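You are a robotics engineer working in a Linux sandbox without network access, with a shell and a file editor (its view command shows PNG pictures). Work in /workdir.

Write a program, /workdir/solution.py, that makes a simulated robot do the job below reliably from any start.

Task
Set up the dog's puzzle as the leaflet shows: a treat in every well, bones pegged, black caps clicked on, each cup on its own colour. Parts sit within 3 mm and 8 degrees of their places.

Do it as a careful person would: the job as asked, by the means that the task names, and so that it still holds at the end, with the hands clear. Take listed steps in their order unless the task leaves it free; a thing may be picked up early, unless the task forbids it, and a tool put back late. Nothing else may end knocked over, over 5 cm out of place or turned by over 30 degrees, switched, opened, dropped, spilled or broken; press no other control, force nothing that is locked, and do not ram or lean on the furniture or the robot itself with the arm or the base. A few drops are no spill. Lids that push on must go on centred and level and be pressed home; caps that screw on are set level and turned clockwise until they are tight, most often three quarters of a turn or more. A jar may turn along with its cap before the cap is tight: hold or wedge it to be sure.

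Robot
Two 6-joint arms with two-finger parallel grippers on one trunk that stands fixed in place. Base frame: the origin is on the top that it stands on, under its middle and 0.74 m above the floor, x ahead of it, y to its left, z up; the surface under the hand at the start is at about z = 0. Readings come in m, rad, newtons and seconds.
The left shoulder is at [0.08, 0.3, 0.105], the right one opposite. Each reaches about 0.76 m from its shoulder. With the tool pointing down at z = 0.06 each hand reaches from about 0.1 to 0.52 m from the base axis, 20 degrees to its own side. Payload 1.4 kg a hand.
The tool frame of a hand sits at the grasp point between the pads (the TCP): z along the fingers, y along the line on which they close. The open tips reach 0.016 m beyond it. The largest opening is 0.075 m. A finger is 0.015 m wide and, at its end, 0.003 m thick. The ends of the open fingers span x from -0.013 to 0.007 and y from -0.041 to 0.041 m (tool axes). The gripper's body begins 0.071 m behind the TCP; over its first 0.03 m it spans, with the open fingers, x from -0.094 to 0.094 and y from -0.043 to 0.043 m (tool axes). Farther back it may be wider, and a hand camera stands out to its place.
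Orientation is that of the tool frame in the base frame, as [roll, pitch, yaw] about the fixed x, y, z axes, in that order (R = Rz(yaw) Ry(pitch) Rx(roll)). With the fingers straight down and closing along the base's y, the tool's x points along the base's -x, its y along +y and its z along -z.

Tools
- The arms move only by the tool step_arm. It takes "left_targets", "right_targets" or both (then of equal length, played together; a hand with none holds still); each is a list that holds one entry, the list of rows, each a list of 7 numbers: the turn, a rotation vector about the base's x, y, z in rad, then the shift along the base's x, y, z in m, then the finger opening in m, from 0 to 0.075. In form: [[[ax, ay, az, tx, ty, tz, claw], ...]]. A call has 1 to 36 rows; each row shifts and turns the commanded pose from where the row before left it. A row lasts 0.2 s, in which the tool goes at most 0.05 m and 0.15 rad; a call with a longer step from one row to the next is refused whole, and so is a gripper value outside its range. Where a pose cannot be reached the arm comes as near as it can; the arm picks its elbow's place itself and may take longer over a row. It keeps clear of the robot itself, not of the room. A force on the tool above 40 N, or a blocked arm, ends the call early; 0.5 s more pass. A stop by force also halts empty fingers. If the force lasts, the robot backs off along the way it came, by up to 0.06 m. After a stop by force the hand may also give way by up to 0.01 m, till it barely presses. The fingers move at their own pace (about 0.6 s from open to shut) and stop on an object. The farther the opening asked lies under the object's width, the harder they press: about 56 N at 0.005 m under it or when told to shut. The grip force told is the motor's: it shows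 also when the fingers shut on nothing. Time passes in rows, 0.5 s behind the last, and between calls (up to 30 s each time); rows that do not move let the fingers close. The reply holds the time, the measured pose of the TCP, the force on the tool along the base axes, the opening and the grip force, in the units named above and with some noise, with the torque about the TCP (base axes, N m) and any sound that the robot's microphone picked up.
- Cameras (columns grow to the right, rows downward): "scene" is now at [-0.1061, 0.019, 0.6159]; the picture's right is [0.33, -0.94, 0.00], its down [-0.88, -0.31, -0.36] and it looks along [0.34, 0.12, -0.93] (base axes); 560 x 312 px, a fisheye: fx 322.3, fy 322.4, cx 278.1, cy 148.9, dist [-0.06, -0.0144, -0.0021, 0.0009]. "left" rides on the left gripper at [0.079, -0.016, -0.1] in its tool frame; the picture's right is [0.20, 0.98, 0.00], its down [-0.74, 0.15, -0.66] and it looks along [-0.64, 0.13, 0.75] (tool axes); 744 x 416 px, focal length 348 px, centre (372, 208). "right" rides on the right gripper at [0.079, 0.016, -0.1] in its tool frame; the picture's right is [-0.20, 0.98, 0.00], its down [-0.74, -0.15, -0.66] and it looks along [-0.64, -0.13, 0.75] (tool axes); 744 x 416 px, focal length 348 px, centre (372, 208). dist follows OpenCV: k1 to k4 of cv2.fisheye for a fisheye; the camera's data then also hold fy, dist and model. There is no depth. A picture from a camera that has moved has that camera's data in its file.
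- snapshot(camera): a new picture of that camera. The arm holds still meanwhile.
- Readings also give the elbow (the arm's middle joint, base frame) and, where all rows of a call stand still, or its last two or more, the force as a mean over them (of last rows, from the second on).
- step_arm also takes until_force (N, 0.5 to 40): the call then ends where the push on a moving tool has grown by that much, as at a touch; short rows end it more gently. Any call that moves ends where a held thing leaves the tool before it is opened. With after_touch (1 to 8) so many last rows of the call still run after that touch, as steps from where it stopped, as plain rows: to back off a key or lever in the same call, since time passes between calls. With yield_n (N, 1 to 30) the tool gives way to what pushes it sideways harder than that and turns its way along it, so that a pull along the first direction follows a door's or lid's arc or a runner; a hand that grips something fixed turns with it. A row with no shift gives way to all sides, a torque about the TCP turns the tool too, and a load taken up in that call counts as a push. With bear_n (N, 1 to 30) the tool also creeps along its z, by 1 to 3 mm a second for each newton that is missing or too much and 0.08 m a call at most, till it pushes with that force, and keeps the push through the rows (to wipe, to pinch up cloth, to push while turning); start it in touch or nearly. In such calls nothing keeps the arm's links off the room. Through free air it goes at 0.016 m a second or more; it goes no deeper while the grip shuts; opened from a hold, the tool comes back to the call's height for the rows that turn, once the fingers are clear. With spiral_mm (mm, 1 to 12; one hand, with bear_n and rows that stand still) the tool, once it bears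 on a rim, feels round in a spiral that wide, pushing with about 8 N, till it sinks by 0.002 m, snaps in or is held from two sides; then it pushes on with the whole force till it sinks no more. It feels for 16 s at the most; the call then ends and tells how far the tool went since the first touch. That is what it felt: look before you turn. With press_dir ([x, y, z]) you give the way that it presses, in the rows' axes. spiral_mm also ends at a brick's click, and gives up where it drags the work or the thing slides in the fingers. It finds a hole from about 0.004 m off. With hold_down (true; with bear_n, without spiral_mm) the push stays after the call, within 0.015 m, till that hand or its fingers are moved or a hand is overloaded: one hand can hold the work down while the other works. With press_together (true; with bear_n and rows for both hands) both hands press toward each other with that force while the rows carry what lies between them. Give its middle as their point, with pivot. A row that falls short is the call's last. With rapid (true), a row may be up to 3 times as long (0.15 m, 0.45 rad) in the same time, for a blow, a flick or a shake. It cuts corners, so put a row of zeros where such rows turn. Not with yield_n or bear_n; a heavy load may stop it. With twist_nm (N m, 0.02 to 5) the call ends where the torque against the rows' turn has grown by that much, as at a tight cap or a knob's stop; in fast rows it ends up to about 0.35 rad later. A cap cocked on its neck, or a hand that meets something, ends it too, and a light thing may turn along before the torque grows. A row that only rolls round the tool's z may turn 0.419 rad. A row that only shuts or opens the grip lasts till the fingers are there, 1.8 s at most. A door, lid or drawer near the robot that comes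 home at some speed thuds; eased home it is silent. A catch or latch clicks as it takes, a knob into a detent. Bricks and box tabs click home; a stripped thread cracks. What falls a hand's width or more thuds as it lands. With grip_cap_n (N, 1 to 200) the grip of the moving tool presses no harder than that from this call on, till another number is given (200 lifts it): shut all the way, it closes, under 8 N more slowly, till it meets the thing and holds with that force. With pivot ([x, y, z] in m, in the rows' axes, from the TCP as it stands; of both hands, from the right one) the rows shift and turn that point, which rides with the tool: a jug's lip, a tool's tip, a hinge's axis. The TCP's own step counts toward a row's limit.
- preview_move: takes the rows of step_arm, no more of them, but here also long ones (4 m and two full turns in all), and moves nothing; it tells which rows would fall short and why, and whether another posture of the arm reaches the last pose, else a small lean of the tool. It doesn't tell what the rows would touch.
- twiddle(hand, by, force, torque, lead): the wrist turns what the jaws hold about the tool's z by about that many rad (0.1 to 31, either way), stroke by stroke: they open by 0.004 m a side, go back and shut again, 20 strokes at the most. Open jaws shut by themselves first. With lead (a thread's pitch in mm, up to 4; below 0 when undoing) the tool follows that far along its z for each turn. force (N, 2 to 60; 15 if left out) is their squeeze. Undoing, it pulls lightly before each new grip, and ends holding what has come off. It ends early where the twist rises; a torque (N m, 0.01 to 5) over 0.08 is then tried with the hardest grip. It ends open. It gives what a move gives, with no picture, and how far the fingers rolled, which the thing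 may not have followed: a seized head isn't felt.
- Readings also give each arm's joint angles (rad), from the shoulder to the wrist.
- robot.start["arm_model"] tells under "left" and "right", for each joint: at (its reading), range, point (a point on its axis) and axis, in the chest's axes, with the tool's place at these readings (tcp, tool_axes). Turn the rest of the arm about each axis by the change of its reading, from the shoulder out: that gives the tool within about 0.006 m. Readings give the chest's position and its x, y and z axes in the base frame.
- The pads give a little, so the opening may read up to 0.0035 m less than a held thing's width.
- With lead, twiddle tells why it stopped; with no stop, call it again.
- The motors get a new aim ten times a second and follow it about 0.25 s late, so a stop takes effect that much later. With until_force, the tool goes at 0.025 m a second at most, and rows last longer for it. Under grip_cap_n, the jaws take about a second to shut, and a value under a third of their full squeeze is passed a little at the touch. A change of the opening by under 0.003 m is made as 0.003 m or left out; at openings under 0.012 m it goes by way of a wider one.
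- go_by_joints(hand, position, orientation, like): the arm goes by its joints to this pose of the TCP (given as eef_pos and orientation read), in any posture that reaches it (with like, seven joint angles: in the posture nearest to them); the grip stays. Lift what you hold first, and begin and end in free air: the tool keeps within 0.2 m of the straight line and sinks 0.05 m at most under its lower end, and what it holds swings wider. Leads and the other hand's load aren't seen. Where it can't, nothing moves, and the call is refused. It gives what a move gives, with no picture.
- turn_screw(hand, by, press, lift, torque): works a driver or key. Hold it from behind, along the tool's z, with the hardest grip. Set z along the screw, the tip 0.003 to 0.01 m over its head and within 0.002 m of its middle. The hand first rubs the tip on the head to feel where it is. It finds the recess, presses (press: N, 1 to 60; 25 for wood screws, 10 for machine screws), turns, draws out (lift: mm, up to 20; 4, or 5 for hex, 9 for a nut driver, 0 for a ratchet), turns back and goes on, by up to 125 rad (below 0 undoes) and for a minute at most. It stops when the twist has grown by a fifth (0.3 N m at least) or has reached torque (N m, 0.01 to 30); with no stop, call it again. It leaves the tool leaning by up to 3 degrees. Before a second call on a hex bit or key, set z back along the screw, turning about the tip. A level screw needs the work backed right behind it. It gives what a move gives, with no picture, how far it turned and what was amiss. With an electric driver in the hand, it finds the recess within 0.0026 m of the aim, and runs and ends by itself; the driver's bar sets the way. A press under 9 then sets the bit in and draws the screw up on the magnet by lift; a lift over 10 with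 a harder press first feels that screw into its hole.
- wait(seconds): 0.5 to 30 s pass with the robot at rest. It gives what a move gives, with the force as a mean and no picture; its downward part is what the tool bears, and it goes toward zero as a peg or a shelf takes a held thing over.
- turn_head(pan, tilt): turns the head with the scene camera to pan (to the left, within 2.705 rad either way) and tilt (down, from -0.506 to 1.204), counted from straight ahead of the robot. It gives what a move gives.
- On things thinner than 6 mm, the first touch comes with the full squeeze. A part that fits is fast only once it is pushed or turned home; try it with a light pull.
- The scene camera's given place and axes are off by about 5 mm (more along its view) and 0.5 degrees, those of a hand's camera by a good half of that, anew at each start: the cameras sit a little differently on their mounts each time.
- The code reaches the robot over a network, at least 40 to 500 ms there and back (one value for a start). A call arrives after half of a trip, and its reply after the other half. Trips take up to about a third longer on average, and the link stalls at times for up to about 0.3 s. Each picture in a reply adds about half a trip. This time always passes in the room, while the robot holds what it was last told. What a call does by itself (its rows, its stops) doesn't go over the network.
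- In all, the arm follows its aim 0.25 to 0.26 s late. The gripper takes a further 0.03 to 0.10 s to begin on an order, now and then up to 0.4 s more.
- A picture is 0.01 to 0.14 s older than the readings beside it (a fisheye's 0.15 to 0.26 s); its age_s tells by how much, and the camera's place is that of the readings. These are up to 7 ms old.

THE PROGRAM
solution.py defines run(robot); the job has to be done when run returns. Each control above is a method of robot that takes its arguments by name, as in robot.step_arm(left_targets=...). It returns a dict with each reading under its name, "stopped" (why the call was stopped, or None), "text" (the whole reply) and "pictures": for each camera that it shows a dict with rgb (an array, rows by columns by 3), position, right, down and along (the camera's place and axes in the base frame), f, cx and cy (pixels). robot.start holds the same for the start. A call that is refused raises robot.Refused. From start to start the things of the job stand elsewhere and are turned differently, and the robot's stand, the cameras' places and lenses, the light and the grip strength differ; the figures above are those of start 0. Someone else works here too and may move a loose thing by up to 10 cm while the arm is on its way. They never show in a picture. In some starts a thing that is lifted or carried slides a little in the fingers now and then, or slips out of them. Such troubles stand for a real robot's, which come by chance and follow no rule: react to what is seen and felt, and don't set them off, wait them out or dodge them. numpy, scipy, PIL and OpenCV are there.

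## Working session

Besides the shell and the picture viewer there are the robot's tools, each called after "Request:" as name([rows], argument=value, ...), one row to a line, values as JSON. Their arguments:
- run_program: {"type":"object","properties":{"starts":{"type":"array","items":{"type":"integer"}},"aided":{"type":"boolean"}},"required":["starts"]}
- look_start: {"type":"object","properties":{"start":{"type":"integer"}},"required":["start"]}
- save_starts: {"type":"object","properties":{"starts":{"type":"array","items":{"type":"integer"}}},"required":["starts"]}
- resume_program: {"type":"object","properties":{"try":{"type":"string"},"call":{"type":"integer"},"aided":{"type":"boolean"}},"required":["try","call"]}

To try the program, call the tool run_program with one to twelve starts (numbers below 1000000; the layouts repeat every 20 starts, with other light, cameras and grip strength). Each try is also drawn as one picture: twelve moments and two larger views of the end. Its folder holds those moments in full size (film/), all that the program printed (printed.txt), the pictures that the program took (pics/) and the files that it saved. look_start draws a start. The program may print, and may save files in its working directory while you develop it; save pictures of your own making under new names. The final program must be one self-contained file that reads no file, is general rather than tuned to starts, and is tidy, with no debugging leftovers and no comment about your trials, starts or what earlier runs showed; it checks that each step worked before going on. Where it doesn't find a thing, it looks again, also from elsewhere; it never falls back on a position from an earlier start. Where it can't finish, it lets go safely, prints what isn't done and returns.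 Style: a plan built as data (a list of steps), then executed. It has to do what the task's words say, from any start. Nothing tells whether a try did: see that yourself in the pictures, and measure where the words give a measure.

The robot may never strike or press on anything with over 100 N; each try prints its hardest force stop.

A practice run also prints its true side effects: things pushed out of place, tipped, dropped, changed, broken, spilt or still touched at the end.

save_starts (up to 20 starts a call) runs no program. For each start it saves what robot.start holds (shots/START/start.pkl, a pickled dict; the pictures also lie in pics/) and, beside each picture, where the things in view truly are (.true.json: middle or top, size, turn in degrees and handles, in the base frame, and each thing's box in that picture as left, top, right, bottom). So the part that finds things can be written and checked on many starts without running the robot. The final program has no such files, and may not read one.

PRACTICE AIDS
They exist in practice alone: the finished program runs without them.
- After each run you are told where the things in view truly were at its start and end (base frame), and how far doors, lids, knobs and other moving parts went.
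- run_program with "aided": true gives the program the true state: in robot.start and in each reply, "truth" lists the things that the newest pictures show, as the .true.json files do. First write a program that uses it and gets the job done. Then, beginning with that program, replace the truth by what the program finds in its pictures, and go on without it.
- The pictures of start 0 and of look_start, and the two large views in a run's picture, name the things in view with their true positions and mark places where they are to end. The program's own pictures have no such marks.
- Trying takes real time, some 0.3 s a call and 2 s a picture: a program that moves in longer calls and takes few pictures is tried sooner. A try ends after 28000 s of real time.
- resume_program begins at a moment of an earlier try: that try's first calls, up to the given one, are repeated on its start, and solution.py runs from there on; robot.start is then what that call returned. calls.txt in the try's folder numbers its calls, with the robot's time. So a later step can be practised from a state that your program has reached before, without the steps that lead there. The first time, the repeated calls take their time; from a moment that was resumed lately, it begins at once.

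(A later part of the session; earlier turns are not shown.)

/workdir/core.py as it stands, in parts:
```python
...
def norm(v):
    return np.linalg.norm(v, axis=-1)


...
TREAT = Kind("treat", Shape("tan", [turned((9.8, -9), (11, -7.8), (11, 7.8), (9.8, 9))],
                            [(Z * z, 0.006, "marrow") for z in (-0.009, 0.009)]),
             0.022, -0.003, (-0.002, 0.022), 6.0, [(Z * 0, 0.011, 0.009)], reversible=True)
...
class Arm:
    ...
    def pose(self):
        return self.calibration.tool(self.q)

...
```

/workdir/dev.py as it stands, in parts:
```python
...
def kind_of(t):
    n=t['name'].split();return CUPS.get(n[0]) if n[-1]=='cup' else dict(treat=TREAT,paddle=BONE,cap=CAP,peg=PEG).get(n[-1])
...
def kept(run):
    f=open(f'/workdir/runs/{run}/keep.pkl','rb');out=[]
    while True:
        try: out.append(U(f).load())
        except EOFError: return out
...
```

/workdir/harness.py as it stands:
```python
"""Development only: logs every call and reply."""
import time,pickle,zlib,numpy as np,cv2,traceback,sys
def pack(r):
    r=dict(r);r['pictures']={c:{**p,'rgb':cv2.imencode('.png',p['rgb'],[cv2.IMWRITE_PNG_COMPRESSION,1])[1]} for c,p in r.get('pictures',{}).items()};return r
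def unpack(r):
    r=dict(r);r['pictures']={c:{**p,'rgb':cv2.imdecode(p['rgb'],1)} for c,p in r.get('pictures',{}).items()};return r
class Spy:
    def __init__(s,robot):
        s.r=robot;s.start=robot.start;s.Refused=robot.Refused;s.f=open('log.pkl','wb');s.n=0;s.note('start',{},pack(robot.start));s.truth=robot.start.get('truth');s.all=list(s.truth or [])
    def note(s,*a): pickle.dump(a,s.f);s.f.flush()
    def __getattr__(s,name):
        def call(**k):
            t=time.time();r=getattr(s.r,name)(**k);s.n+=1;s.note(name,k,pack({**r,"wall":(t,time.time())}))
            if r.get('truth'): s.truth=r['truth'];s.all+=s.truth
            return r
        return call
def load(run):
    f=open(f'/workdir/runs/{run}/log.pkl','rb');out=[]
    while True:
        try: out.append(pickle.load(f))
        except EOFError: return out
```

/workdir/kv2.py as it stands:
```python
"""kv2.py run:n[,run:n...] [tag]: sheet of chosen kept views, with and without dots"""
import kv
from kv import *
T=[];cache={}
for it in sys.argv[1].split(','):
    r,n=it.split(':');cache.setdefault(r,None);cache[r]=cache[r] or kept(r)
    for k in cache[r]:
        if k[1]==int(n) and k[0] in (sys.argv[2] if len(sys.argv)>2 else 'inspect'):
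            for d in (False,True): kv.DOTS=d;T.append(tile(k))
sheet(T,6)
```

Request:
run_program(starts=[15,6,1,5,9,13,14,18,10,19,3,11], aided=true)

```text
start 15: the program ran to its end; ended at 440 s after 109 calls; force stops 0; side effects: none; picture: runs/019_start15/film.png
truly, at the start (base frame, m): marrow treat middle [0.209, 0.1, 0.018], turned 8.0 degrees; marrow treat middle [0.114, -0.132, 0.011], turned -91.0 degrees; marrow treat middle [0.026, -0.113, 0.009], turned -7.0 degrees; marrow treat middle [0.19, 0.008, 0.018], turned -103.0 degrees; marrow treat middle [0.294, 0.098, 0.018], turned -89.0 degrees; marrow treat middle [0.275, -0.027, 0.018], turned -57.0 degrees; marrow treat middle [0.352, 0.126, 0.011], turned -3.0 degrees; marrow treat middle [0.246, 0.084, 0.018], turned 180.0 degrees; green puzzle cup middle [0.35, -0.067, 0.03], turned -46.0 degrees; red puzzle cup middle [0.325, 0.032, 0.03], turned 97.0 degrees; yellow puzzle cup middle [0.425, -0.283, 0.03], turned -38.0 degrees; purple puzzle cup middle [0.398, 0.054, 0.03], turned -45.0 degrees; bone paddle middle [0.435, -0.619, 0.021], turned 170.0 degrees; lock peg middle [0.37, -0.452, 0.028], turned 27.0 degrees; bone paddle middle [0.268, -0.626, 0.021], turned 92.0 degrees; lock peg middle [0.342, -0.583, 0.028], turned 58.0 degrees
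truly, at the end (base frame, m): marrow treat middle [0.209, 0.1, 0.018], turned 8.0 degrees; marrow treat middle [0.114, -0.132, 0.011], turned -91.0 degrees; marrow treat middle [0.026, -0.113, 0.009], turned -7.0 degrees; marrow treat middle [0.19, 0.008, 0.018], turned -103.0 degrees; marrow treat middle [0.294, 0.098, 0.018], turned -89.0 degrees; marrow treat middle [0.275, -0.027, 0.018], turned -57.0 degrees; marrow treat middle [0.352, 0.126, 0.011], turned -3.0 degrees; marrow treat middle [0.246, 0.084, 0.018], turned 180.0 degrees; green puzzle cup middle [0.35, -0.067, 0.03], turned -46.0 degrees; red puzzle cup middle [0.325, 0.032, 0.03], turned 97.0 degrees; yellow puzzle cup middle [0.425, -0.283, 0.03], turned -38.0 degrees; purple puzzle cup middle [0.398, 0.054, 0.03], turned -45.0 degrees; bone paddle middle [0.435, -0.619, 0.021], turned 170.0 degrees; lock peg middle [0.37, -0.452, 0.028], turned 27.0 degrees; bone paddle middle [0.268, -0.626, 0.021], turned 92.0 degrees; lock peg middle [0.342, -0.583, 0.028], turned 58.0 degrees
calls 109 cpu 42 MB 237

start 6: the program ran to its end; ended at 935 s after 223 calls; force stops 0; side effects: none; picture: runs/019_start6/film.png
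truly, at the start (base frame, m): marrow treat middle [0.239, 0.615, 0.018], turned -90.0 degrees; marrow treat middle [0.231, 0.448, 0.018], turned -90.0 degrees; marrow treat middle [0.383, 0.681, 0.011], turned -173.0 degrees; marrow treat middle [0.446, 0.679, 0.011], turned 0.0 degrees; marrow treat middle [0.319, 0.515, 0.018], turned 156.0 degrees; marrow treat middle [0.293, 0.444, 0.018], turned -90.0 degrees; green puzzle cup middle [0.442, 0.422, 0.03], turned 113.0 degrees; red puzzle cup middle [0.41, 0.552, 0.03], turned 158.0 degrees; yellow puzzle cup middle [0.455, 0.283, 0.03], turned 52.0 degrees; purple puzzle cup middle [0.487, 0.585, 0.03], turned -114.0 degrees; bone paddle middle [0.392, 0.034, 0.021], turned 4.0 degrees; lock peg middle [0.437, 0.139, 0.028], turned 174.0 degrees; bone paddle middle [0.344, -0.089, 0.021], turned 80.0 degrees; lock peg middle [0.284, 0.08, 0.028], turned 65.0 degrees; black post cap middle [0.118, 0.104, 0.009], turned 102.0 degrees; black post cap middle [0.087, 0.046, 0.009], turned -178.0 degrees
truly, at the end (base frame, m): marrow treat middle [0.239, 0.615, 0.018], turned -90.0 degrees; marrow treat middle [0.159, 0.405, 0.011], turned 87.0 degrees; marrow treat middle [0.231, 0.448, 0.018], turned -90.0 degrees; marrow treat middle [0.383, 0.681, 0.011], turned -173.0 degrees; marrow treat middle [0.446, 0.679, 0.011], turned 0.0 degrees; marrow treat middle [0.319, 0.515, 0.018], turned 156.0 degrees; marrow treat middle [0.293, 0.444, 0.018], turned -90.0 degrees; green puzzle cup middle [0.442, 0.422, 0.03], turned 113.0 degrees; red puzzle cup middle [0.41, 0.552, 0.03], turned 158.0 degrees; yellow puzzle cup middle [0.455, 0.283, 0.03], turned 52.0 degrees; purple puzzle cup middle [0.487, 0.585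, 0.03], turned -114.0 degrees; bone paddle middle [0.392, 0.034, 0.021], turned 4.0 degrees; lock peg middle [0.437, 0.139, 0.028], turned 174.0 degrees; bone paddle middle [0.344, -0.089, 0.021], turned 80.0 degrees; lock peg middle [0.284, 0.08, 0.028], turned 65.0 degrees; black post cap middle [0.118, 0.104, 0.009], turned 102.0 degrees
calls 223 cpu 94 MB 199

start 1: the program ran to its end; ended at 390 s after 104 calls; force stops 0; side effects: none; picture: runs/019_start1/film.png
truly, at the start (base frame, m): marrow treat middle [0.272, 0.202, 0.018], turned 80.0 degrees; marrow treat middle [0.246, 0.373, 0.012], turned -16.0 degrees; marrow treat middle [0.125, 0.119, 0.009], turned 20.0 degrees; marrow treat middle [0.246, 0.25, 0.018], turned 0.0 degrees; marrow treat middle [0.52, 0.268, 0.011], turned -90.0 degrees; marrow treat middle [0.427, 0.313, 0.018], turned -116.0 degrees; marrow treat middle [0.354, 0.351, 0.018], turned 59.0 degrees; marrow treat middle [0.293, 0.144, 0.018], turned -90.0 degrees; green puzzle cup middle [0.46, 0.075, 0.03], turned -13.0 degrees; red puzzle cup middle [0.49, 0.198, 0.03], turned 5.0 degrees; yellow puzzle cup middle [0.425, 0.162, 0.03], turned 13.0 degrees; purple puzzle cup middle [0.368, 0.276, 0.03], turned 162.0 degrees; bone paddle middle [0.497, -0.361, 0.021], turned -170.0 degrees; lock peg middle [0.448, -0.151, 0.028], turned -158.0 degrees; bone paddle middle [0.37, -0.28, 0.021], turned -90.0 degrees; lock peg middle [0.44, -0.253, 0.028], turned -167.0 degrees
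truly, at the end (base frame, m): marrow treat middle [0.272, 0.202, 0.018], turned 80.0 degrees; marrow treat middle [0.246, 0.373, 0.012], turned -16.0 degrees; marrow treat middle [0.125, 0.119, 0.009], turned 20.0 degrees; marrow treat middle [0.246, 0.25, 0.018], turned 0.0 degrees; marrow treat middle [0.52, 0.268, 0.011], turned -90.0 degrees; marrow treat middle [0.427, 0.313, 0.018], turned -116.0 degrees; marrow treat middle [0.354, 0.351, 0.018], turned 59.0 degrees; marrow treat middle [0.293, 0.144, 0.018], turned -90.0 degrees; green puzzle cup middle [0.46, 0.075, 0.03], turned -13.0 degrees; red puzzle cup middle [0.49, 0.198, 0.03], turned 5.0 degrees; yellow puzzle cup middle [0.425, 0.162, 0.03], turned 13.0 degrees; purple puzzle cup middle [0.368, 0.276, 0.03], turned 162.0 degrees; bone paddle middle [0.497, -0.361, 0.021], turned -170.0 degrees; lock peg middle [0.448, -0.151, 0.028], turned -158.0 degrees; bone paddle middle [0.37, -0.28, 0.021], turned -90.0 degrees; lock peg middle [0.44, -0.253, 0.028], turned -167.0 degrees
calls 104 cpu 40 MB 199

start 5: the program ran to its end; ended at 399 s after 109 calls; force stops 0; side effects: none; picture: runs/019_start5/film.png
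truly, at the start (base frame, m): marrow treat middle [0.273, 0.221, 0.018], turned -72.0 degrees; marrow treat middle [0.231, 0.372, 0.013], turned -10.0 degrees; marrow treat middle [0.124, 0.15, 0.009], turned -71.0 degrees; marrow treat middle [0.275, 0.275, 0.018], turned 162.0 degrees; marrow treat middle [0.412, 0.289, 0.018], turned -46.0 degrees; marrow treat middle [0.402, 0.372, 0.013], turned -74.0 degrees; marrow treat middle [0.521, 0.211, 0.011], turned -88.0 degrees; marrow treat middle [0.445, 0.354, 0.018], turned 103.0 degrees; green puzzle cup middle [0.376, 0.189, 0.03], turned 157.0 degrees; red puzzle cup middle [0.35, 0.28, 0.03], turned 102.0 degrees; yellow puzzle cup middle [0.456, 0.105, 0.03], turned 147.0 degrees; purple puzzle cup middle [0.512, 0.273, 0.027], turned -85.0 degrees; bone paddle middle [0.483, -0.348, 0.021], turned 72.0 degrees; lock peg middle [0.455, 0.01, 0.028], turned -150.0 degrees; bone paddle middle [0.37, -0.28, 0.021], turned -90.0 degrees; lock peg middle [0.388, -0.365, 0.028], turned -79.0 degrees
truly, at the end (base frame, m): marrow treat middle [0.273, 0.221, 0.018], turned -72.0 degrees; marrow treat middle [0.231, 0.372, 0.013], turned -10.0 degrees; marrow treat middle [0.124, 0.15, 0.009], turned -71.0 degrees; marrow treat middle [0.275, 0.275, 0.018], turned 162.0 degrees; marrow treat middle [0.412, 0.289, 0.018], turned -46.0 degrees; marrow treat middle [0.402, 0.372, 0.013], turned -74.0 degrees; marrow treat middle [0.521, 0.211, 0.011], turned -88.0 degrees; marrow treat middle [0.445, 0.354, 0.018], turned 103.0 degrees; green puzzle cup middle [0.376, 0.189, 0.03], turned 157.0 degrees; red puzzle cup middle [0.35, 0.28, 0.03], turned 102.0 degrees; yellow puzzle cup middle [0.456, 0.105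, 0.03], turned 147.0 degrees; purple puzzle cup middle [0.512, 0.273, 0.027], turned -85.0 degrees; bone paddle middle [0.483, -0.348, 0.021], turned 72.0 degrees; lock peg middle [0.455, 0.01, 0.028], turned -150.0 degrees; bone paddle middle [0.37, -0.28, 0.021], turned -90.0 degrees; lock peg middle [0.388, -0.365, 0.028], turned -79.0 degrees
calls 109 cpu 42 MB 199

start 9: the program ran to its end; ended at 307 s after 92 calls; force stops 0; side effects: none; picture: runs/019_start9/film.png
truly, at the start (base frame, m): marrow treat middle [0.277, 0.375, 0.011], turned 0.0 degrees; marrow treat middle [0.232, 0.301, 0.018], turned 118.0 degrees; marrow treat middle [0.205, 0.189, 0.018], turned -25.0 degrees; marrow treat middle [0.184, 0.108, 0.018], turned -107.0 degrees; marrow treat middle [0.371, 0.305, 0.018], turned -134.0 degrees; marrow treat middle [0.292, 0.261, 0.018], turned -90.0 degrees; marrow treat middle [0.341, 0.255, 0.018], turned 29.0 degrees; marrow treat middle [0.335, 0.358, 0.018], turned 9.0 degrees; green puzzle cup middle [0.483, 0.108, 0.03], turned 23.0 degrees; red puzzle cup middle [0.464, 0.223, 0.03], turned 115.0 degrees; yellow puzzle cup middle [0.319, 0.159, 0.03], turned 123.0 degrees; purple puzzle cup middle [0.441, 0.307, 0.03], turned -4.0 degrees; bone paddle middle [0.455, -0.28, 0.021], turned -90.0 degrees; lock peg middle [0.476, 0.02, 0.028], turned -62.0 degrees; bone paddle middle [0.37, -0.28, 0.021], turned -90.0 degrees; lock peg middle [0.291, -0.372, 0.028], turned 26.0 degrees
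truly, at the end (base frame, m): marrow treat middle [0.277, 0.375, 0.011], turned 0.0 degrees; marrow treat middle [0.232, 0.301, 0.018], turned 118.0 degrees; marrow treat middle [0.205, 0.189, 0.018], turned -25.0 degrees; marrow treat middle [0.184, 0.108, 0.018], turned -107.0 degrees; marrow treat middle [0.371, 0.305, 0.018], turned -134.0 degrees; marrow treat middle [0.292, 0.261, 0.018], turned -90.0 degrees; marrow treat middle [0.341, 0.255, 0.018], turned 29.0 degrees; marrow treat middle [0.335, 0.358, 0.018], turned 9.0 degrees; green puzzle cup middle [0.483, 0.108, 0.03], turned 23.0 degrees; red puzzle cup middle [0.464, 0.223, 0.03], turned 115.0 degrees; yellow puzzle cup middle [0.319, 0.159, 0.03], turned 123.0 degrees; purple puzzle cup middle [0.441, 0.307, 0.03], turned -4.0 degrees; bone paddle middle [0.455, -0.28, 0.021], turned -90.0 degrees; lock peg middle [0.476, 0.02, 0.028], turned -62.0 degrees; bone paddle middle [0.37, -0.28, 0.021], turned -90.0 degrees; lock peg middle [0.291, -0.372, 0.028], turned 26.0 degrees
calls 92 cpu 35 MB 199

start 13: the program ran to its end; ended at 352 s after 91 calls; force stops 0; side effects: none; picture: runs/019_start13/film.png
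truly, at the start (base frame, m): marrow treat middle [0.183, 0.131, 0.011], turned -2.0 degrees; marrow treat middle [0.16, -0.114, 0.018], turned 168.0 degrees; marrow treat middle [0.218, 0.066, 0.018], turned 42.0 degrees; marrow treat middle [0.077, -0.124, 0.009], turned 88.0 degrees; marrow treat middle [0.467, -0.035, 0.011], turned 89.0 degrees; marrow treat middle [0.3, -0.055, 0.018], turned -75.0 degrees; marrow treat middle [0.248, -0.075, 0.018], turned -33.0 degrees; marrow treat middle [0.35, -0.056, 0.018], turned -148.0 degrees; green puzzle cup middle [0.421, -0.165, 0.03], turned 113.0 degrees; red puzzle cup middle [0.448, 0.077, 0.03], turned -26.0 degrees; yellow puzzle cup middle [0.398, -0.335, 0.03], turned 49.0 degrees; purple puzzle cup middle [0.349, 0.079, 0.03], turned 13.0 degrees; bone paddle middle [0.436, -0.621, 0.021], turned -86.0 degrees; lock peg middle [0.389, -0.273, 0.028], turned 166.0 degrees; bone paddle middle [0.32, -0.53, 0.021], turned -90.0 degrees; lock peg middle [0.253, -0.572, 0.028], turned -115.0 degrees
truly, at the end (base frame, m): marrow treat middle [0.183, 0.131, 0.011], turned -2.0 degrees; marrow treat middle [0.16, -0.114, 0.018], turned 168.0 degrees; marrow treat middle [0.218, 0.066, 0.018], turned 42.0 degrees; marrow treat middle [0.077, -0.124, 0.009], turned 88.0 degrees; marrow treat middle [0.467, -0.035, 0.011], turned 89.0 degrees; marrow treat middle [0.3, -0.055, 0.018], turned -75.0 degrees; marrow treat middle [0.248, -0.075, 0.018], turned -33.0 degrees; marrow treat middle [0.35, -0.056, 0.018], turned -148.0 degrees; green puzzle cup middle [0.421, -0.165, 0.03], turned 113.0 degrees; red puzzle cup middle [0.448, 0.077, 0.03], turned -26.0 degrees; yellow puzzle cup middle [0.398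, -0.335, 0.03], turned 49.0 degrees; purple puzzle cup middle [0.349, 0.079, 0.03], turned 13.0 degrees; bone paddle middle [0.436, -0.621, 0.021], turned -86.0 degrees; lock peg middle [0.389, -0.273, 0.028], turned 166.0 degrees; bone paddle middle [0.32, -0.53, 0.021], turned -90.0 degrees; lock peg middle [0.253, -0.572, 0.028], turned -115.0 degrees
calls 91 cpu 37 MB 199

start 14: the program ran to its end; ended at 327 s after 93 calls; force stops 0; side effects: none; picture: runs/019_start14/film.png
truly, at the start (base frame, m): marrow treat middle [0.114, 0.222, 0.011], turned 97.0 degrees; marrow treat middle [0.217, 0.193, 0.018], turned 155.0 degrees; marrow treat middle [0.132, 0.162, 0.018], turned -12.0 degrees; marrow treat middle [0.433, 0.398, 0.018], turned -143.0 degrees; marrow treat middle [0.383, 0.277, 0.018], turned 24.0 degrees; marrow treat middle [0.269, 0.275, 0.018], turned -52.0 degrees; green puzzle cup middle [0.409, 0.161, 0.03], turned -64.0 degrees; red puzzle cup middle [0.325, 0.31, 0.03], turned -90.0 degrees; yellow puzzle cup middle [0.428, -0.056, 0.03], turned 12.0 degrees; purple puzzle cup middle [0.305, 0.375, 0.03], turned 161.0 degrees; bone paddle middle [0.424, -0.215, 0.021], turned -81.0 degrees; lock peg middle [0.427, 0.039, 0.028], turned 71.0 degrees; bone paddle middle [0.293, -0.332, 0.021], turned 61.0 degrees; lock peg middle [0.356, -0.23, 0.028], turned 172.0 degrees; black post cap middle [0.056, -0.156, 0.009], turned -141.0 degrees; black post cap middle [0.191, -0.339, 0.018], turned 89.0 degrees
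truly, at the end (base frame, m): marrow treat middle [0.114, 0.222, 0.011], turned 97.0 degrees; marrow treat middle [0.217, 0.193, 0.018], turned 155.0 degrees; marrow treat middle [0.198, 0.408, 0.018], turned 93.0 degrees; marrow treat middle [0.132, 0.162, 0.018], turned -12.0 degrees; marrow treat middle [0.433, 0.398, 0.018], turned -143.0 degrees; marrow treat middle [0.383, 0.277, 0.018], turned 24.0 degrees; marrow treat middle [0.269, 0.275, 0.018], turned -52.0 degrees; marrow treat middle [0.238, 0.431, 0.011], turned 5.0 degrees; green puzzle cup middle [0.409, 0.161, 0.03], turned -64.0 degrees; red puzzle cup middle [0.325, 0.31, 0.03], turned -90.0 degrees; yellow puzzle cup middle [0.428, -0.056, 0.03], turned 12.0 degrees; purple puzzle cup middle [0.305, 0.375, 0.03], turned 161.0 degrees; bone paddle middle [0.424, -0.215, 0.021], turned -81.0 degrees; lock peg middle [0.427, 0.039, 0.028], turned 71.0 degrees; bone paddle middle [0.293, -0.332, 0.021], turned 61.0 degrees; lock peg middle [0.356, -0.23, 0.028], turned 172.0 degrees
calls 93 cpu 35 MB 199

start 18: the program ran to its end; ended at 514 s after 123 calls; force stops 0; side effects: none; picture: runs/019_start18/film.png
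truly, at the start (base frame, m): marrow treat middle [0.25, 0.336, 0.018], turned -34.0 degrees; marrow treat middle [0.022, 0.128, 0.009], turned -18.0 degrees; marrow treat middle [0.183, 0.264, 0.018], turned 108.0 degrees; marrow treat middle [0.515, 0.31, 0.011], turned 91.0 degrees; marrow treat middle [0.451, 0.293, 0.018], turned -105.0 degrees; marrow treat middle [0.311, 0.352, 0.018], turned -94.0 degrees; marrow treat middle [0.467, 0.362, 0.018], turned 15.0 degrees; green puzzle cup middle [0.458, 0.207, 0.03], turned 47.0 degrees; red puzzle cup middle [0.452, 0.423, 0.03], turned 64.0 degrees; yellow puzzle cup middle [0.327, 0.259, 0.03], turned 133.0 degrees; purple puzzle cup middle [0.353, 0.453, 0.03], turned 64.0 degrees; bone paddle middle [0.455, -0.18, 0.021], turned -90.0 degrees; lock peg middle [0.448, 0.038, 0.028], turned 164.0 degrees; bone paddle middle [0.37, -0.18, 0.021], turned -90.0 degrees; lock peg middle [0.296, -0.242, 0.028], turned -134.0 degrees; black post cap middle [0.068, -0.079, 0.009], turned -26.0 degrees
truly, at the end (base frame, m): marrow treat middle [0.25, 0.336, 0.018], turned -34.0 degrees; marrow treat middle [0.022, 0.128, 0.009], turned -18.0 degrees; marrow treat middle [0.267, 0.475, 0.011], turned 179.0 degrees; marrow treat middle [0.183, 0.264, 0.018], turned 108.0 degrees; marrow treat middle [0.515, 0.31, 0.011], turned 91.0 degrees; marrow treat middle [0.451, 0.293, 0.018], turned -105.0 degrees; marrow treat middle [0.311, 0.352, 0.018], turned -94.0 degrees; marrow treat middle [0.467, 0.362, 0.018], turned 15.0 degrees; green puzzle cup middle [0.458, 0.207, 0.03], turned 47.0 degrees; red puzzle cup middle [0.452, 0.423, 0.03], turned 64.0 degrees; yellow puzzle cup middle [0.327, 0.259, 0.03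], turned 133.0 degrees; purple puzzle cup middle [0.353, 0.453, 0.03], turned 64.0 degrees; bone paddle middle [0.455, -0.18, 0.021], turned -90.0 degrees; lock peg middle [0.448, 0.038, 0.028], turned 164.0 degrees; bone paddle middle [0.37, -0.18, 0.021], turned -90.0 degrees; lock peg middle [0.296, -0.242, 0.028], turned -134.0 degrees
calls 123 cpu 52 MB 199

start 10: the program ran to its end; ended at 307 s after 84 calls; force stops 0; side effects: none; picture: runs/019_start10/film.png
truly, at the start (base frame, m): marrow treat middle [0.169, -0.024, 0.013], turned -7.0 degrees; marrow treat middle [0.159, -0.089, 0.011], turned 94.0 degrees; marrow treat middle [0.259, 0.158, 0.018], turned 21.0 degrees; marrow treat middle [0.262, 0.036, 0.018], turned 174.0 degrees; marrow treat middle [0.302, 0.158, 0.018], turned -127.0 degrees; marrow treat middle [0.387, 0.114, 0.018], turned -104.0 degrees; marrow treat middle [0.298, 0.005, 0.018], turned -90.0 degrees; marrow treat middle [0.293, -0.056, 0.018], turned -90.0 degrees; green puzzle cup middle [0.45, -0.069, 0.03], turned -91.0 degrees; red puzzle cup middle [0.324, 0.058, 0.03], turned 89.0 degrees; yellow puzzle cup middle [0.353, -0.042, 0.03], turned 111.0 degrees; purple puzzle cup middle [0.419, 0.045, 0.03], turned -40.0 degrees; bone paddle middle [0.455, -0.48, 0.021], turned -90.0 degrees; lock peg middle [0.437, -0.35, 0.028], turned -43.0 degrees; bone paddle middle [0.37, -0.48, 0.021], turned -90.0 degrees; black post cap middle [0.093, -0.461, 0.009], turned -156.0 degrees
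truly, at the end (base frame, m): marrow treat middle [0.169, -0.024, 0.013], turned -7.0 degrees; marrow treat middle [0.159, -0.089, 0.011], turned 94.0 degrees; marrow treat middle [0.259, 0.158, 0.018], turned 21.0 degrees; marrow treat middle [0.262, 0.036, 0.018], turned 174.0 degrees; marrow treat middle [0.302, 0.158, 0.018], turned -127.0 degrees; marrow treat middle [0.387, 0.114, 0.018], turned -104.0 degrees; marrow treat middle [0.298, 0.005, 0.018], turned -90.0 degrees; marrow treat middle [0.293, -0.056, 0.018], turned -90.0 degrees; green puzzle cup middle [0.45, -0.069, 0.03], turned -91.0 degrees; red puzzle cup middle [0.324, 0.058, 0.03], turned 89.0 degrees; yellow puzzle cup middle [0.353, -0.042, 0.03], turned 111.0 degrees; purple puzzle cup middle [0.419, 0.045, 0.03], turned -40.0 degrees; bone paddle middle [0.455, -0.48, 0.021], turned -90.0 degrees; lock peg middle [0.437, -0.35, 0.028], turned -43.0 degrees; bone paddle middle [0.37, -0.48, 0.021], turned -90.0 degrees; lock peg middle [0.352, -0.584, 0.028], turned 57.0 degrees
calls 84 cpu 30 MB 199

start 19: the program ran to its end; ended at 379 s after 116 calls; force stops 0; side effects: none; picture: runs/019_start19/film.png
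truly, at the start (base frame, m): marrow treat middle [0.094, 0.041, 0.009], turned -1.0 degrees; marrow treat middle [0.24, 0.295, 0.018], turned 67.0 degrees; marrow treat middle [0.25, 0.137, 0.018], turned -43.0 degrees; marrow treat middle [0.276, 0.2, 0.018], turned -64.0 degrees; marrow treat middle [0.358, 0.177, 0.018], turned -42.0 degrees; marrow treat middle [0.311, 0.327, 0.011], turned -2.0 degrees; marrow treat middle [0.335, 0.253, 0.018], turned -85.0 degrees; marrow treat middle [0.453, 0.17, 0.018], turned 115.0 degrees; green puzzle cup middle [0.45, 0.061, 0.03], turned 102.0 degrees; red puzzle cup middle [0.401, 0.324, 0.027], turned 133.0 degrees; yellow puzzle cup middle [0.349, 0.117, 0.03], turned 52.0 degrees; purple puzzle cup middle [0.513, 0.201, 0.027], turned -3.0 degrees; bone paddle middle [0.455, -0.33, 0.021], turned -90.0 degrees; lock peg middle [0.427, -0.205, 0.028], turned 156.0 degrees; bone paddle middle [0.37, -0.33, 0.021], turned -90.0 degrees; lock peg middle [0.412, -0.434, 0.028], turned 8.0 degrees
truly, at the end (base frame, m): marrow treat middle [0.094, 0.041, 0.009], turned -1.0 degrees; marrow treat middle [0.24, 0.295, 0.018], turned 67.0 degrees; marrow treat middle [0.25, 0.137, 0.018], turned -43.0 degrees; marrow treat middle [0.276, 0.2, 0.018], turned -64.0 degrees; marrow treat middle [0.358, 0.177, 0.018], turned -42.0 degrees; marrow treat middle [0.311, 0.327, 0.011], turned -2.0 degrees; marrow treat middle [0.335, 0.253, 0.018], turned -85.0 degrees; marrow treat middle [0.453, 0.17, 0.018], turned 115.0 degrees; green puzzle cup middle [0.45, 0.061, 0.03], turned 102.0 degrees; red puzzle cup middle [0.401, 0.324, 0.027], turned 133.0 degrees; yellow puzzle cup middle [0.349, 0.117, 0.03], turned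 52.0 degrees; purple puzzle cup middle [0.513, 0.201, 0.027], turned -3.0 degrees; bone paddle middle [0.455, -0.33, 0.021], turned -90.0 degrees; lock peg middle [0.427, -0.205, 0.028], turned 156.0 degrees; bone paddle middle [0.37, -0.33, 0.021], turned -90.0 degrees; lock peg middle [0.412, -0.434, 0.028], turned 8.0 degrees
calls 116 cpu 40 MB 199

start 3: the program ran to its end; ended at 300 s after 81 calls; force stops 0; side effects: none; picture: runs/019_start3/film.png
truly, at the start (base frame, m): marrow treat middle [0.263, 0.205, 0.018], turned 177.0 degrees; marrow treat middle [0.264, 0.243, 0.018], turned -3.0 degrees; marrow treat middle [0.199, 0.188, 0.018], turned -173.0 degrees; marrow treat middle [0.129, 0.159, 0.009], turned -48.0 degrees; marrow treat middle [0.446, 0.322, 0.018], turned 179.0 degrees; marrow treat middle [0.289, 0.288, 0.018], turned 170.0 degrees; marrow treat middle [0.313, 0.33, 0.018], turned -144.0 degrees; marrow treat middle [0.293, 0.144, 0.018], turned -90.0 degrees; green puzzle cup middle [0.486, -0.122, 0.03], turned -6.0 degrees; red puzzle cup middle [0.45, 0.245, 0.03], turned -54.0 degrees; yellow puzzle cup middle [0.474, 0.072, 0.03], turned 120.0 degrees; purple puzzle cup middle [0.372, 0.195, 0.03], turned 131.0 degrees; bone paddle middle [0.408, -0.247, 0.021], turned 155.0 degrees; lock peg middle [0.422, -0.111, 0.028], turned -136.0 degrees; bone paddle middle [0.343, -0.384, 0.021], turned -48.0 degrees; lock peg middle [0.305, -0.29, 0.028], turned -90.0 degrees
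truly, at the end (base frame, m): marrow treat middle [0.263, 0.205, 0.018], turned 177.0 degrees; marrow treat middle [0.264, 0.243, 0.018], turned -3.0 degrees; marrow treat middle [0.199, 0.188, 0.018], turned -173.0 degrees; marrow treat middle [0.129, 0.159, 0.009], turned -48.0 degrees; marrow treat middle [0.446, 0.322, 0.018], turned 179.0 degrees; marrow treat middle [0.289, 0.288, 0.018], turned 170.0 degrees; marrow treat middle [0.313, 0.33, 0.018], turned -144.0 degrees; marrow treat middle [0.293, 0.144, 0.018], turned -90.0 degrees; green puzzle cup middle [0.486, -0.122, 0.03], turned -6.0 degrees; red puzzle cup middle [0.45, 0.245, 0.03], turned -54.0 degrees; yellow puzzle cup middle [0.474, 0.072, 0.03], turned 120.0 degrees; purple puzzle cup middle [0.372, 0.195, 0.03], turned 131.0 degrees; bone paddle middle [0.408, -0.247, 0.021], turned 155.0 degrees; lock peg middle [0.422, -0.111, 0.028], turned -136.0 degrees; bone paddle middle [0.343, -0.384, 0.021], turned -48.0 degrees; lock peg middle [0.305, -0.29, 0.028], turned -90.0 degrees
calls 81 cpu 32 MB 199

start 11: the program ran to its end; ended at 372 s after 103 calls; force stops 0; side effects: none; picture: runs/019_start11/film.png
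truly, at the start (base frame, m): marrow treat middle [0.266, -0.028, 0.018], turned -170.0 degrees; marrow treat middle [0.181, -0.009, 0.018], turned 125.0 degrees; marrow treat middle [0.095, -0.081, 0.009], turned -147.0 degrees; marrow treat middle [0.148, -0.061, 0.009], turned -170.0 degrees; marrow treat middle [0.4, -0.01, 0.018], turned -117.0 degrees; marrow treat middle [0.415, 0.175, 0.011], turned -1.0 degrees; marrow treat middle [0.345, 0.121, 0.018], turned 135.0 degrees; marrow treat middle [0.285, 0.124, 0.018], turned 24.0 degrees; green puzzle cup middle [0.438, -0.334, 0.03], turned -12.0 degrees; red puzzle cup middle [0.402, 0.11, 0.03], turned -4.0 degrees; yellow puzzle cup middle [0.453, -0.252, 0.03], turned 71.0 degrees; purple puzzle cup middle [0.514, 0.066, 0.027], turned 21.0 degrees; bone paddle middle [0.455, -0.48, 0.021], turned -90.0 degrees; lock peg middle [0.305, -0.43, 0.028], turned -90.0 degrees; bone paddle middle [0.37, -0.48, 0.021], turned -90.0 degrees; lock peg middle [0.387, -0.588, 0.028], turned -42.0 degrees
truly, at the end (base frame, m): marrow treat middle [0.266, -0.028, 0.018], turned -170.0 degrees; marrow treat middle [0.181, -0.009, 0.018], turned 125.0 degrees; marrow treat middle [0.095, -0.081, 0.009], turned -147.0 degrees; marrow treat middle [0.148, -0.061, 0.009], turned -170.0 degrees; marrow treat middle [0.4, -0.01, 0.018], turned -117.0 degrees; marrow treat middle [0.415, 0.175, 0.011], turned -1.0 degrees; marrow treat middle [0.345, 0.121, 0.018], turned 135.0 degrees; marrow treat middle [0.285, 0.124, 0.018], turned 24.0 degrees; green puzzle cup middle [0.438, -0.334, 0.03], turned -12.0 degrees; red puzzle cup middle [0.402, 0.11, 0.03], turned -4.0 degrees; yellow puzzle cup middle [0.453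, -0.252, 0.03], turned 71.0 degrees; purple puzzle cup middle [0.514, 0.066, 0.027], turned 21.0 degrees; bone paddle middle [0.455, -0.48, 0.021], turned -90.0 degrees; lock peg middle [0.305, -0.43, 0.028], turned -90.0 degrees; bone paddle middle [0.37, -0.48, 0.021], turned -90.0 degrees; lock peg middle [0.387, -0.588, 0.028], turned -42.0 degrees
calls 103 cpu 40 MB 199
```

```bash
cd /workdir; cat > g1.py <<'E'
from dev import *
import glob,sys
for d in sorted(glob.glob('runs/019_*')):
    run=d[5:];T=pickle.load(open(d+'/truth.pkl','rb'))
    for k in kept(run):
        if k[0]!='inspect': continue
        f,g=k[3];TT=[t for t in (k[4] or [])+T if kind_of(t) is f.kind]
        t=min(TT,key=lambda t:norm((f.pose[0]-t['centre'])[:2])) if TT else None
        e=(f.pose[0]-t['centre'])*1000 if t else np.ones(3)*999
        ok=norm(e[:2])<25
        dt=abs(np.degrees(f.tilt)-t['tilt']) if ok else 0
        if f.kind is TREAT and ok: dt=min(dt,abs(180-np.degrees(f.tilt)-t['tilt']))
        flag='' if (ok and f.score>.45 and dt<12 and abs(e[2])<3.5) or (not ok and f.score<.33) else '<<<'
        if flag or len(sys.argv)>1: print(run[9:],k[1],f.kind.name,'head %.2f fit %.2f'%(g.score,f.score),np.int32(f.pose[0]*1000),'tilt %d'%np.degrees(f.tilt),*(['true',t['tilt'],np.int32(e)] if ok else ['FALSE']),'d %d'%(norm(k[2].pose[0]-f.pose[0])*1000),flag)
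E
python3 g1.py; grep -h '!!' runs/019*/log.txt | cut -d' ' -f2- | sort | uniq -c
```

```text
1 49 cap head 0.92 fit 0.51 [ 138 -286    9] tilt 0 FALSE d 181 <<<
1 54 cap head 0.92 fit 0.45 [ 143 -291    9] tilt 178 FALSE d 305 <<<
1 68 cap head 0.81 fit 0.57 [ 189 -206   18] tilt 0 FALSE d 171 <<<
1 70 cap head 0.81 fit 0.73 [ 189 -209   18] tilt 0 FALSE d 285 <<<
1 75 treat head 0.84 fit 0.43 [129 126   9] tilt 0 true 0 [4 7 0] d 181 <<<
1 90 treat head 0.51 fit 0.35 [516 273   9] tilt 88 true 90 [-3  5 -1] d 179 <<<
1 92 treat head 0.51 fit 0.37 [516 271  10] tilt 89 true 90 [-3  3  0] d 273 <<<
1 98 treat head 0.48 fit 0.44 [245 379  10] tilt 22 true 23 [ 0  6 -1] d 174 <<<
1 102 treat head 0.48 fit 0.24 [255 386  10] tilt 89 true 23 [ 9 13 -1] d 354 <<<
10 27 cap head 0.60 fit 0.33 [ 298 -489   20] tilt 90 FALSE d 263 <<<
10 31 cap head 0.41 fit 0.35 [ 297 -430   20] tilt 90 FALSE d 181 <<<
10 35 cap head 0.93 fit 0.73 [ 248 -418   18] tilt 0 FALSE d 181 <<<
10 37 cap head 0.93 fit 0.81 [ 248 -418   18] tilt 0 FALSE d 267 <<<
11 37 cap head 0.89 fit 0.50 [  92 -488    9] tilt 0 FALSE d 177 <<<
11 43 cap head 0.85 fit 0.77 [ 201 -444   18] tilt 0 FALSE d 180 <<<
11 61 cap head 0.85 fit 0.93 [ 201 -447   17] tilt 0 FALSE d 420 <<<
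11 98 treat head 0.40 fit 0.24 [401 159  20] tilt 90 true 90 [-13 -15   9] d 156 <<<
11 102 treat head 0.40 fit 0.15 [417 173  11] tilt 90 true 90 [ 2 -1  0] d 266 <<<
13 27 cap head 0.93 fit 0.52 [  42 -522    9] tilt 0 FALSE d 175 <<<
13 29 cap head 0.93 fit 0.59 [  42 -521    9] tilt 0 FALSE d 241 <<<
13 82 treat head 0.62 fit 0.34 [182 130  10] tilt 89 true 90 [0 0 0] d 260 <<<
14 44 cap head 0.70 fit 0.44 [ 194 -344   18] tilt 1 true 0 [ 3 -5  0] d 177 <<<
14 71 treat head 0.68 fit 0.38 [117 219  11] tilt 90 true 90 [ 3 -2  0] d 288 <<<
14 73 treat head 0.68 fit 0.38 [118 219  11] tilt 90 true 90 [ 4 -2  0] d 291 <<<
14 90 treat head 0.51 fit 0.38 [231 427  10] tilt 90 true 90 [-6 -3  0] d 178 <<<
15 27 cap head 0.93 fit 0.35 [  80 -551   11] tilt 89 FALSE d 177 <<<
15 29 cap head 0.93 fit 0.38 [  80 -549    9] tilt 178 FALSE d 239 <<<
15 33 cap head 0.62 fit 0.33 [ 251 -546   17] tilt 178 FALSE d 246 <<<
15 35 cap head 0.61 fit 0.39 [ 251 -487   17] tilt 0 FALSE d 182 <<<
15 66 treat head 0.85 fit 0.37 [  22 -121    8] tilt 0 true 0 [-3 -8  0] d 311 <<<
18 52 cap head 0.40 fit 0.38 [ 353 -194   20] tilt 90 FALSE d 172 <<<
18 54 cap head 0.40 fit 0.36 [ 348 -193   20] tilt 90 FALSE d 234 <<<
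18 58 cap head 0.42 fit 0.34 [ 302 -190   20] tilt 90 FALSE d 242 <<<
18 62 cap head 0.73 fit 0.55 [ 190 -147   21] tilt 89 FALSE d 174 <<<
18 67 cap head 0.73 fit 0.61 [ 187 -143   18] tilt 0 FALSE d 243 <<<
18 69 cap head 0.34 fit 0.41 [ 353 -151   20] tilt 90 FALSE d 173 <<<
18 71 cap head 0.34 fit 0.39 [ 348 -151   20] tilt 90 FALSE d 233 <<<
18 79 cap head 0.42 fit 0.34 [ 302 -130   20] tilt 89 FALSE d 240 <<<
18 94 treat head 0.87 fit 0.43 [ 20 141   9] tilt 0 true 0 [-1 13  0] d 175 <<<
18 96 treat head 0.87 fit 0.43 [ 21 141   9] tilt 0 true 0 [ 0 13  0] d 257 <<<
18 120 treat head 0.71 fit 0.43 [264 485  10] tilt 89 true 90 [-2 10  0] d 184 <<<
18 122 treat head 0.71 fit 0.43 [263 485  10] tilt 90 true 90 [-3 10  0] d 272 <<<
19 43 cap head 0.90 fit 0.77 [ 269 -403   17] tilt 0 FALSE d 175 <<<
19 45 cap head 0.90 fit 0.72 [ 269 -403   18] tilt 0 FALSE d 240 <<<
19 55 cap head 0.79 fit 0.57 [ 195 -229   17] tilt 0 FALSE d 174 <<<
19 74 cap head 0.79 fit 0.80 [ 198 -234   18] tilt 0 FALSE d 290 <<<
19 94 treat head 0.82 fit 0.41 [103  47   9] tilt 0 true 0 [9 6 0] d 176 <<<
19 99 treat head 0.82 fit 0.42 [103  39   8] tilt 0 true 0 [ 9 -1  0] d 264 <<<
3 26 cap head 0.75 fit 0.48 [ 164 -251   14] tilt 37 FALSE d 184 <<<
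3 44 cap head 0.75 fit 0.64 [ 170 -257   16] tilt 33 FALSE d 289 <<<
3 49 cap head 0.83 fit 0.60 [ 123 -177   10] tilt 2 FALSE d 172 <<<
3 54 cap head 0.83 fit 0.56 [ 127 -188    9] tilt 0 FALSE d 268 <<<
5 48 cap head 0.78 fit 0.54 [ 163 -259   21] tilt 31 FALSE d 174 <<<
5 52 cap head 0.78 fit 0.56 [ 166 -259   19] tilt 37 FALSE d 282 <<<
5 62 cap head 0.85 fit 0.42 [ 124 -172    9] tilt 0 true 0 [-4  0  0] d 174 <<<
5 64 cap head 0.85 fit 0.45 [ 124 -170   11] tilt 89 true 0 [-4  2  2] d 252 <<<
5 81 treat head 0.81 fit 0.42 [125 160  10] tilt 0 true 0 [ 1 10  1] d 173 <<<
5 91 treat head 0.40 fit 0.40 [517 213   9] tilt 89 true 90 [-3  2 -1] d 188 <<<
5 93 treat head 0.40 fit 0.35 [516 216  10] tilt 89 true 90 [-4  5  0] d 274 <<<
5 103 treat head 0.34 fit 0.22 [227 380  11] tilt 36 true 30 [-3  8 -1] d 176 <<<
5 107 treat head 0.34 fit 0.28 [240 389  10] tilt 89 true 30 [ 9 17 -2] d 357 <<<
6 160 cap head 0.40 fit 0.34 [ 364 -109   20] tilt 90 FALSE d 251 <<<
6 162 cap head 0.40 fit 0.40 [ 362 -107   20] tilt 89 FALSE d 238 <<<
6 212 treat head 0.42 fit 0.36 [112 449   8] tilt 0 true 0 [ 1 12  0] d 399 <<<
6 216 treat head 0.52 fit 0.31 [438 694  11] tilt 89 true 90 [-7 15  0] d 198 <<<
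6 218 treat head 0.52 fit 0.40 [440 693  10] tilt 89 true 90 [-5 14  0] d 299 <<<
6 220 treat head 0.66 fit 0.38 [374 695  10] tilt 89 true 90 [-8 14  0] d 191 <<<
6 222 treat head 0.66 fit 0.41 [377 695  11] tilt 90 true 90 [-5 14  0] d 281 <<<
9 54 cap head 0.78 fit 0.52 [ 212 -194   18] tilt 0 FALSE d 168 <<<
9 56 cap head 0.78 fit 0.58 [ 212 -192   18] tilt 0 FALSE d 240 <<<
9 81 treat head 0.49 fit 0.22 [264 382  10] tilt 89 true 90 [-12   7   0] d 173 <<<
      1 !! cap [ 0.  -0.4  0. ] no hand camera gets near enough
      3 !! cap [ 0.1 -0.5  0. ] no hand camera gets near enough
      1 !! cap [ 0.7 -0.6  0. ] the right camera doesn't make out the board
    120 !! the cap is not where it was seen
      2 !! the peg is not where it was seen
     38 !! the treat is not where it was seen
      1 !! treat [ 0.1 -0.1  0. ] the left arm has no free way
```

```bash
cd /workdir && for s in 6 18 15 13 14; do echo == $s; grep 'search\|loose' runs/019_start$s/log.txt | cut -c1-700 | head -30; done
```

```text
== 6
[24]   search treat 0.97 0.11 [294.9 108.5  20. ]
[24]   search bone 0.39 0.44 [341.2 -76.2  21.4]
[24]   search treat 0.24 0.19 [ 373.5 -209.9   11. ]
[24]   search treat 0.21 0.10 [ 452.1 -121.7   11. ]
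[51]   search treat 0.28 0.18 [486.9 282.   20. ]
[51]   search treat 0.26 0.31 [514.1 342.8  11. ]
[58]   search treat 0.24 0.04 [110.1 182.5  11. ]
[60]   search treat 0.34 0.26 [160.8 416.2  11.1]
[60]   search treat 0.23 0.18 [117.3 355.6  10.9]
[64]   search treat 0.40 0.16 [506.5 327.3  11. ]
[64]   search treat 0.25 0.17 [510.1 191.3  12.4]
[64]   search treat 0.23 0.13 [497.4 241.2  18. ]
[68]   search treat 0.38 0.20 [160.6 420.8   8.8]
[72]   search treat 0.89 0.42 [109.2 447.7   9. ]
[72]   search treat 0.21 0.02 [ 28.4 514.4  11. ]
[74]   search treat 0.21 0.09 [103.2  93.1   9. ]
[76]   search treat 0.28 0.16 [185.4 677.   20. ]
[78]   search treat 0.68 0.12 [499.5 466.3  11. ]
[82]   search treat 0.24 0.18 [509.6  65.9  20. ]
[82]   search treat 0.22 0.05 [577.3   7.4  11. ]
[82]   search treat 0.21 0.15 [ 337.8 -161.9   11. ]
[87]   search treat 0.28 0.15 [ 286.4 -119.6    9. ]
[89]   search treat 0.31 0.15 [-42.6 -70.8  11. ]
[94]   search treat 0.25 0.16 [-76.4 587.   11. ]
[98]   search treat 0.33 0.08 [104.3  15.6  11. ]
[105]   search treat 0.30 0.16 [516.3  10.   11. ]
[107]   search treat 0.23 0.04 [105.5   3.6  11. ]
[117]   search treat 0.37 0.13 [ 367.7 -251.9   11. ]
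[117]   search treat 0.34 0.16 [ 401.8 -334.6   11. ]
[117]   search treat 0.34 0.18 [ 411.4 -340.5   11. ]
== 18
[9] loose [('trea', [317, 363, 18], 99), ('trea', [255, 349, 18], 99), ('trea', [455, 302, 18], 98), ('peg', [300, -234, 28], 93), ('peg', [448, 47, 28], 90), ('trea', [24, 138, 9], 86), ('trea', [186, 274, 18], 85), ('cap', [64, -71, 9], 80), ('yell', [330, 268, 30], 79), ('red ', [455, 431, 30], 78), ('purp', [356, 462, 30], 78), ('gree', [460, 216, 30], 77), ('trea', [473, 373, 18], 73), ('cap', [180, -142, 18], 72), ('trea', [265, 469, 18], 71), ('trea', [499, 315, 18], 49), ('bone', [387, -184, 21], 44), ('bone', [470, -185, 21], 44), ('cap', [293, -178, 18], 42), ('cap', [293, -120, 18], 41), ('cap', [176, 256, 18], 40), ('cap', [351, -192, 18], 40), ('cap', [317, 238, 18], 40), ('cap'
== 15
[9] loose [('trea', [192, 2, 18], 99), ('trea', [277, -32, 18], 99), ('trea', [249, 78, 18], 99), ('cap', [83, -541, 9], 92), ('peg', [375, -463, 28], 90), ('cap', [70, -462, 9], 88), ('peg', [346, -594, 28], 87), ('trea', [297, 92, 18], 86), ('trea', [212, 94, 18], 86), ('trea', [28, -118, 9], 85), ('yell', [425, -286, 30], 80), ('red ', [326, 25, 30], 75), ('purp', [397, 45, 30], 74), ('gree', [346, -72, 30], 69), ('bone', [436, -639, 21], 67), ('bone', [265, -636, 21], 63), ('cap', [243, -535, 18], 62), ('cap', [243, -475, 18], 61), ('trea', [-4, 356, 9], 49), ('trea', [114, -134, 18], 47), ('cap', [455, -605, 18], 40), ('cap', [319, 102, 18], 39), ('cap', [120, -634, 18], 38), ('cap', [6
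== 13
[9] loose [('trea', [158, -114, 18], 99), ('trea', [219, 66, 18], 99), ('trea', [247, -76, 18], 99), ('trea', [299, -54, 18], 98), ('trea', [349, -56, 18], 98), ('cap', [52, -517, 9], 92), ('peg', [389, -276, 28], 92), ('cap', [34, -445, 9], 90), ('peg', [249, -576, 28], 89), ('trea', [76, -124, 9], 83), ('yell', [395, -337, 30], 74), ('red ', [447, 74, 30], 66), ('trea', [178, 130, 8], 62), ('bone', [331, -536, 21], 61), ('purp', [349, 77, 30], 60), ('gree', [419, -166, 30], 59), ('cap', [671, -614, 9], 58), ('bone', [444, -625, 21], 56), ('trea', [447, -36, 18], 53), ('cap', [245, -465, 18], 42), ('cap', [363, -347, 18], 40), ('cap', [180, 108, 18], 40), ('trea', [-4, 362, 9], 35), ('cap',
== 14
[26]   search peg 0.83 0.84 [428.5  38.3  27.9]
[26] loose [('trea', [221, 188, 18], 99), ('trea', [273, 270, 18], 99), ('trea', [387, 274, 18], 98), ('peg', [365, -236, 28], 92), ('trea', [136, 158, 18], 85), ('cap', [60, -160, 9], 80), ('red ', [325, 306, 30], 74), ('yell', [433, -59, 30], 74), ('trea', [202, 405, 18], 72), ('bone', [293, -332, 21], 71), ('cap', [186, -335, 18], 70), ('purp', [306, 370, 30], 67), ('trea', [117, 222, 9], 67), ('bone', [443, -219, 21], 67), ('gree', [409, 157, 30], 66), ('trea', [235, 407, 18], 50), ('trea', [439, 397, 18], 42), ('yell', [303, 514, 21], 40), ('yell', [389, 495, 21], 37), ('cap', [124, 200, 18], 30), ('cap', [263, 252, 17], 30), ('peg', [428, 38, 27], 84)]
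```

```bash
cd /workdir && python3 kv2.py 019_start15:27,019_start15:29,019_start15:35,019_start1:49,019_start1:54,019_start5:62,019_start5:64,019_start18:62,019_start18:67,019_start18:52,019_start18:69,019_start3:26 && cp v/b.png v/b1.png; python3 kv2.py 019_start1:90,019_start1:98,019_start1:102,019_start11:98,019_start11:102,019_start14:71,019_start14:90,019_start5:103,019_start6:216,019_start9:81,019_start18:94,019_start13:82
```

```text
(no output)
```

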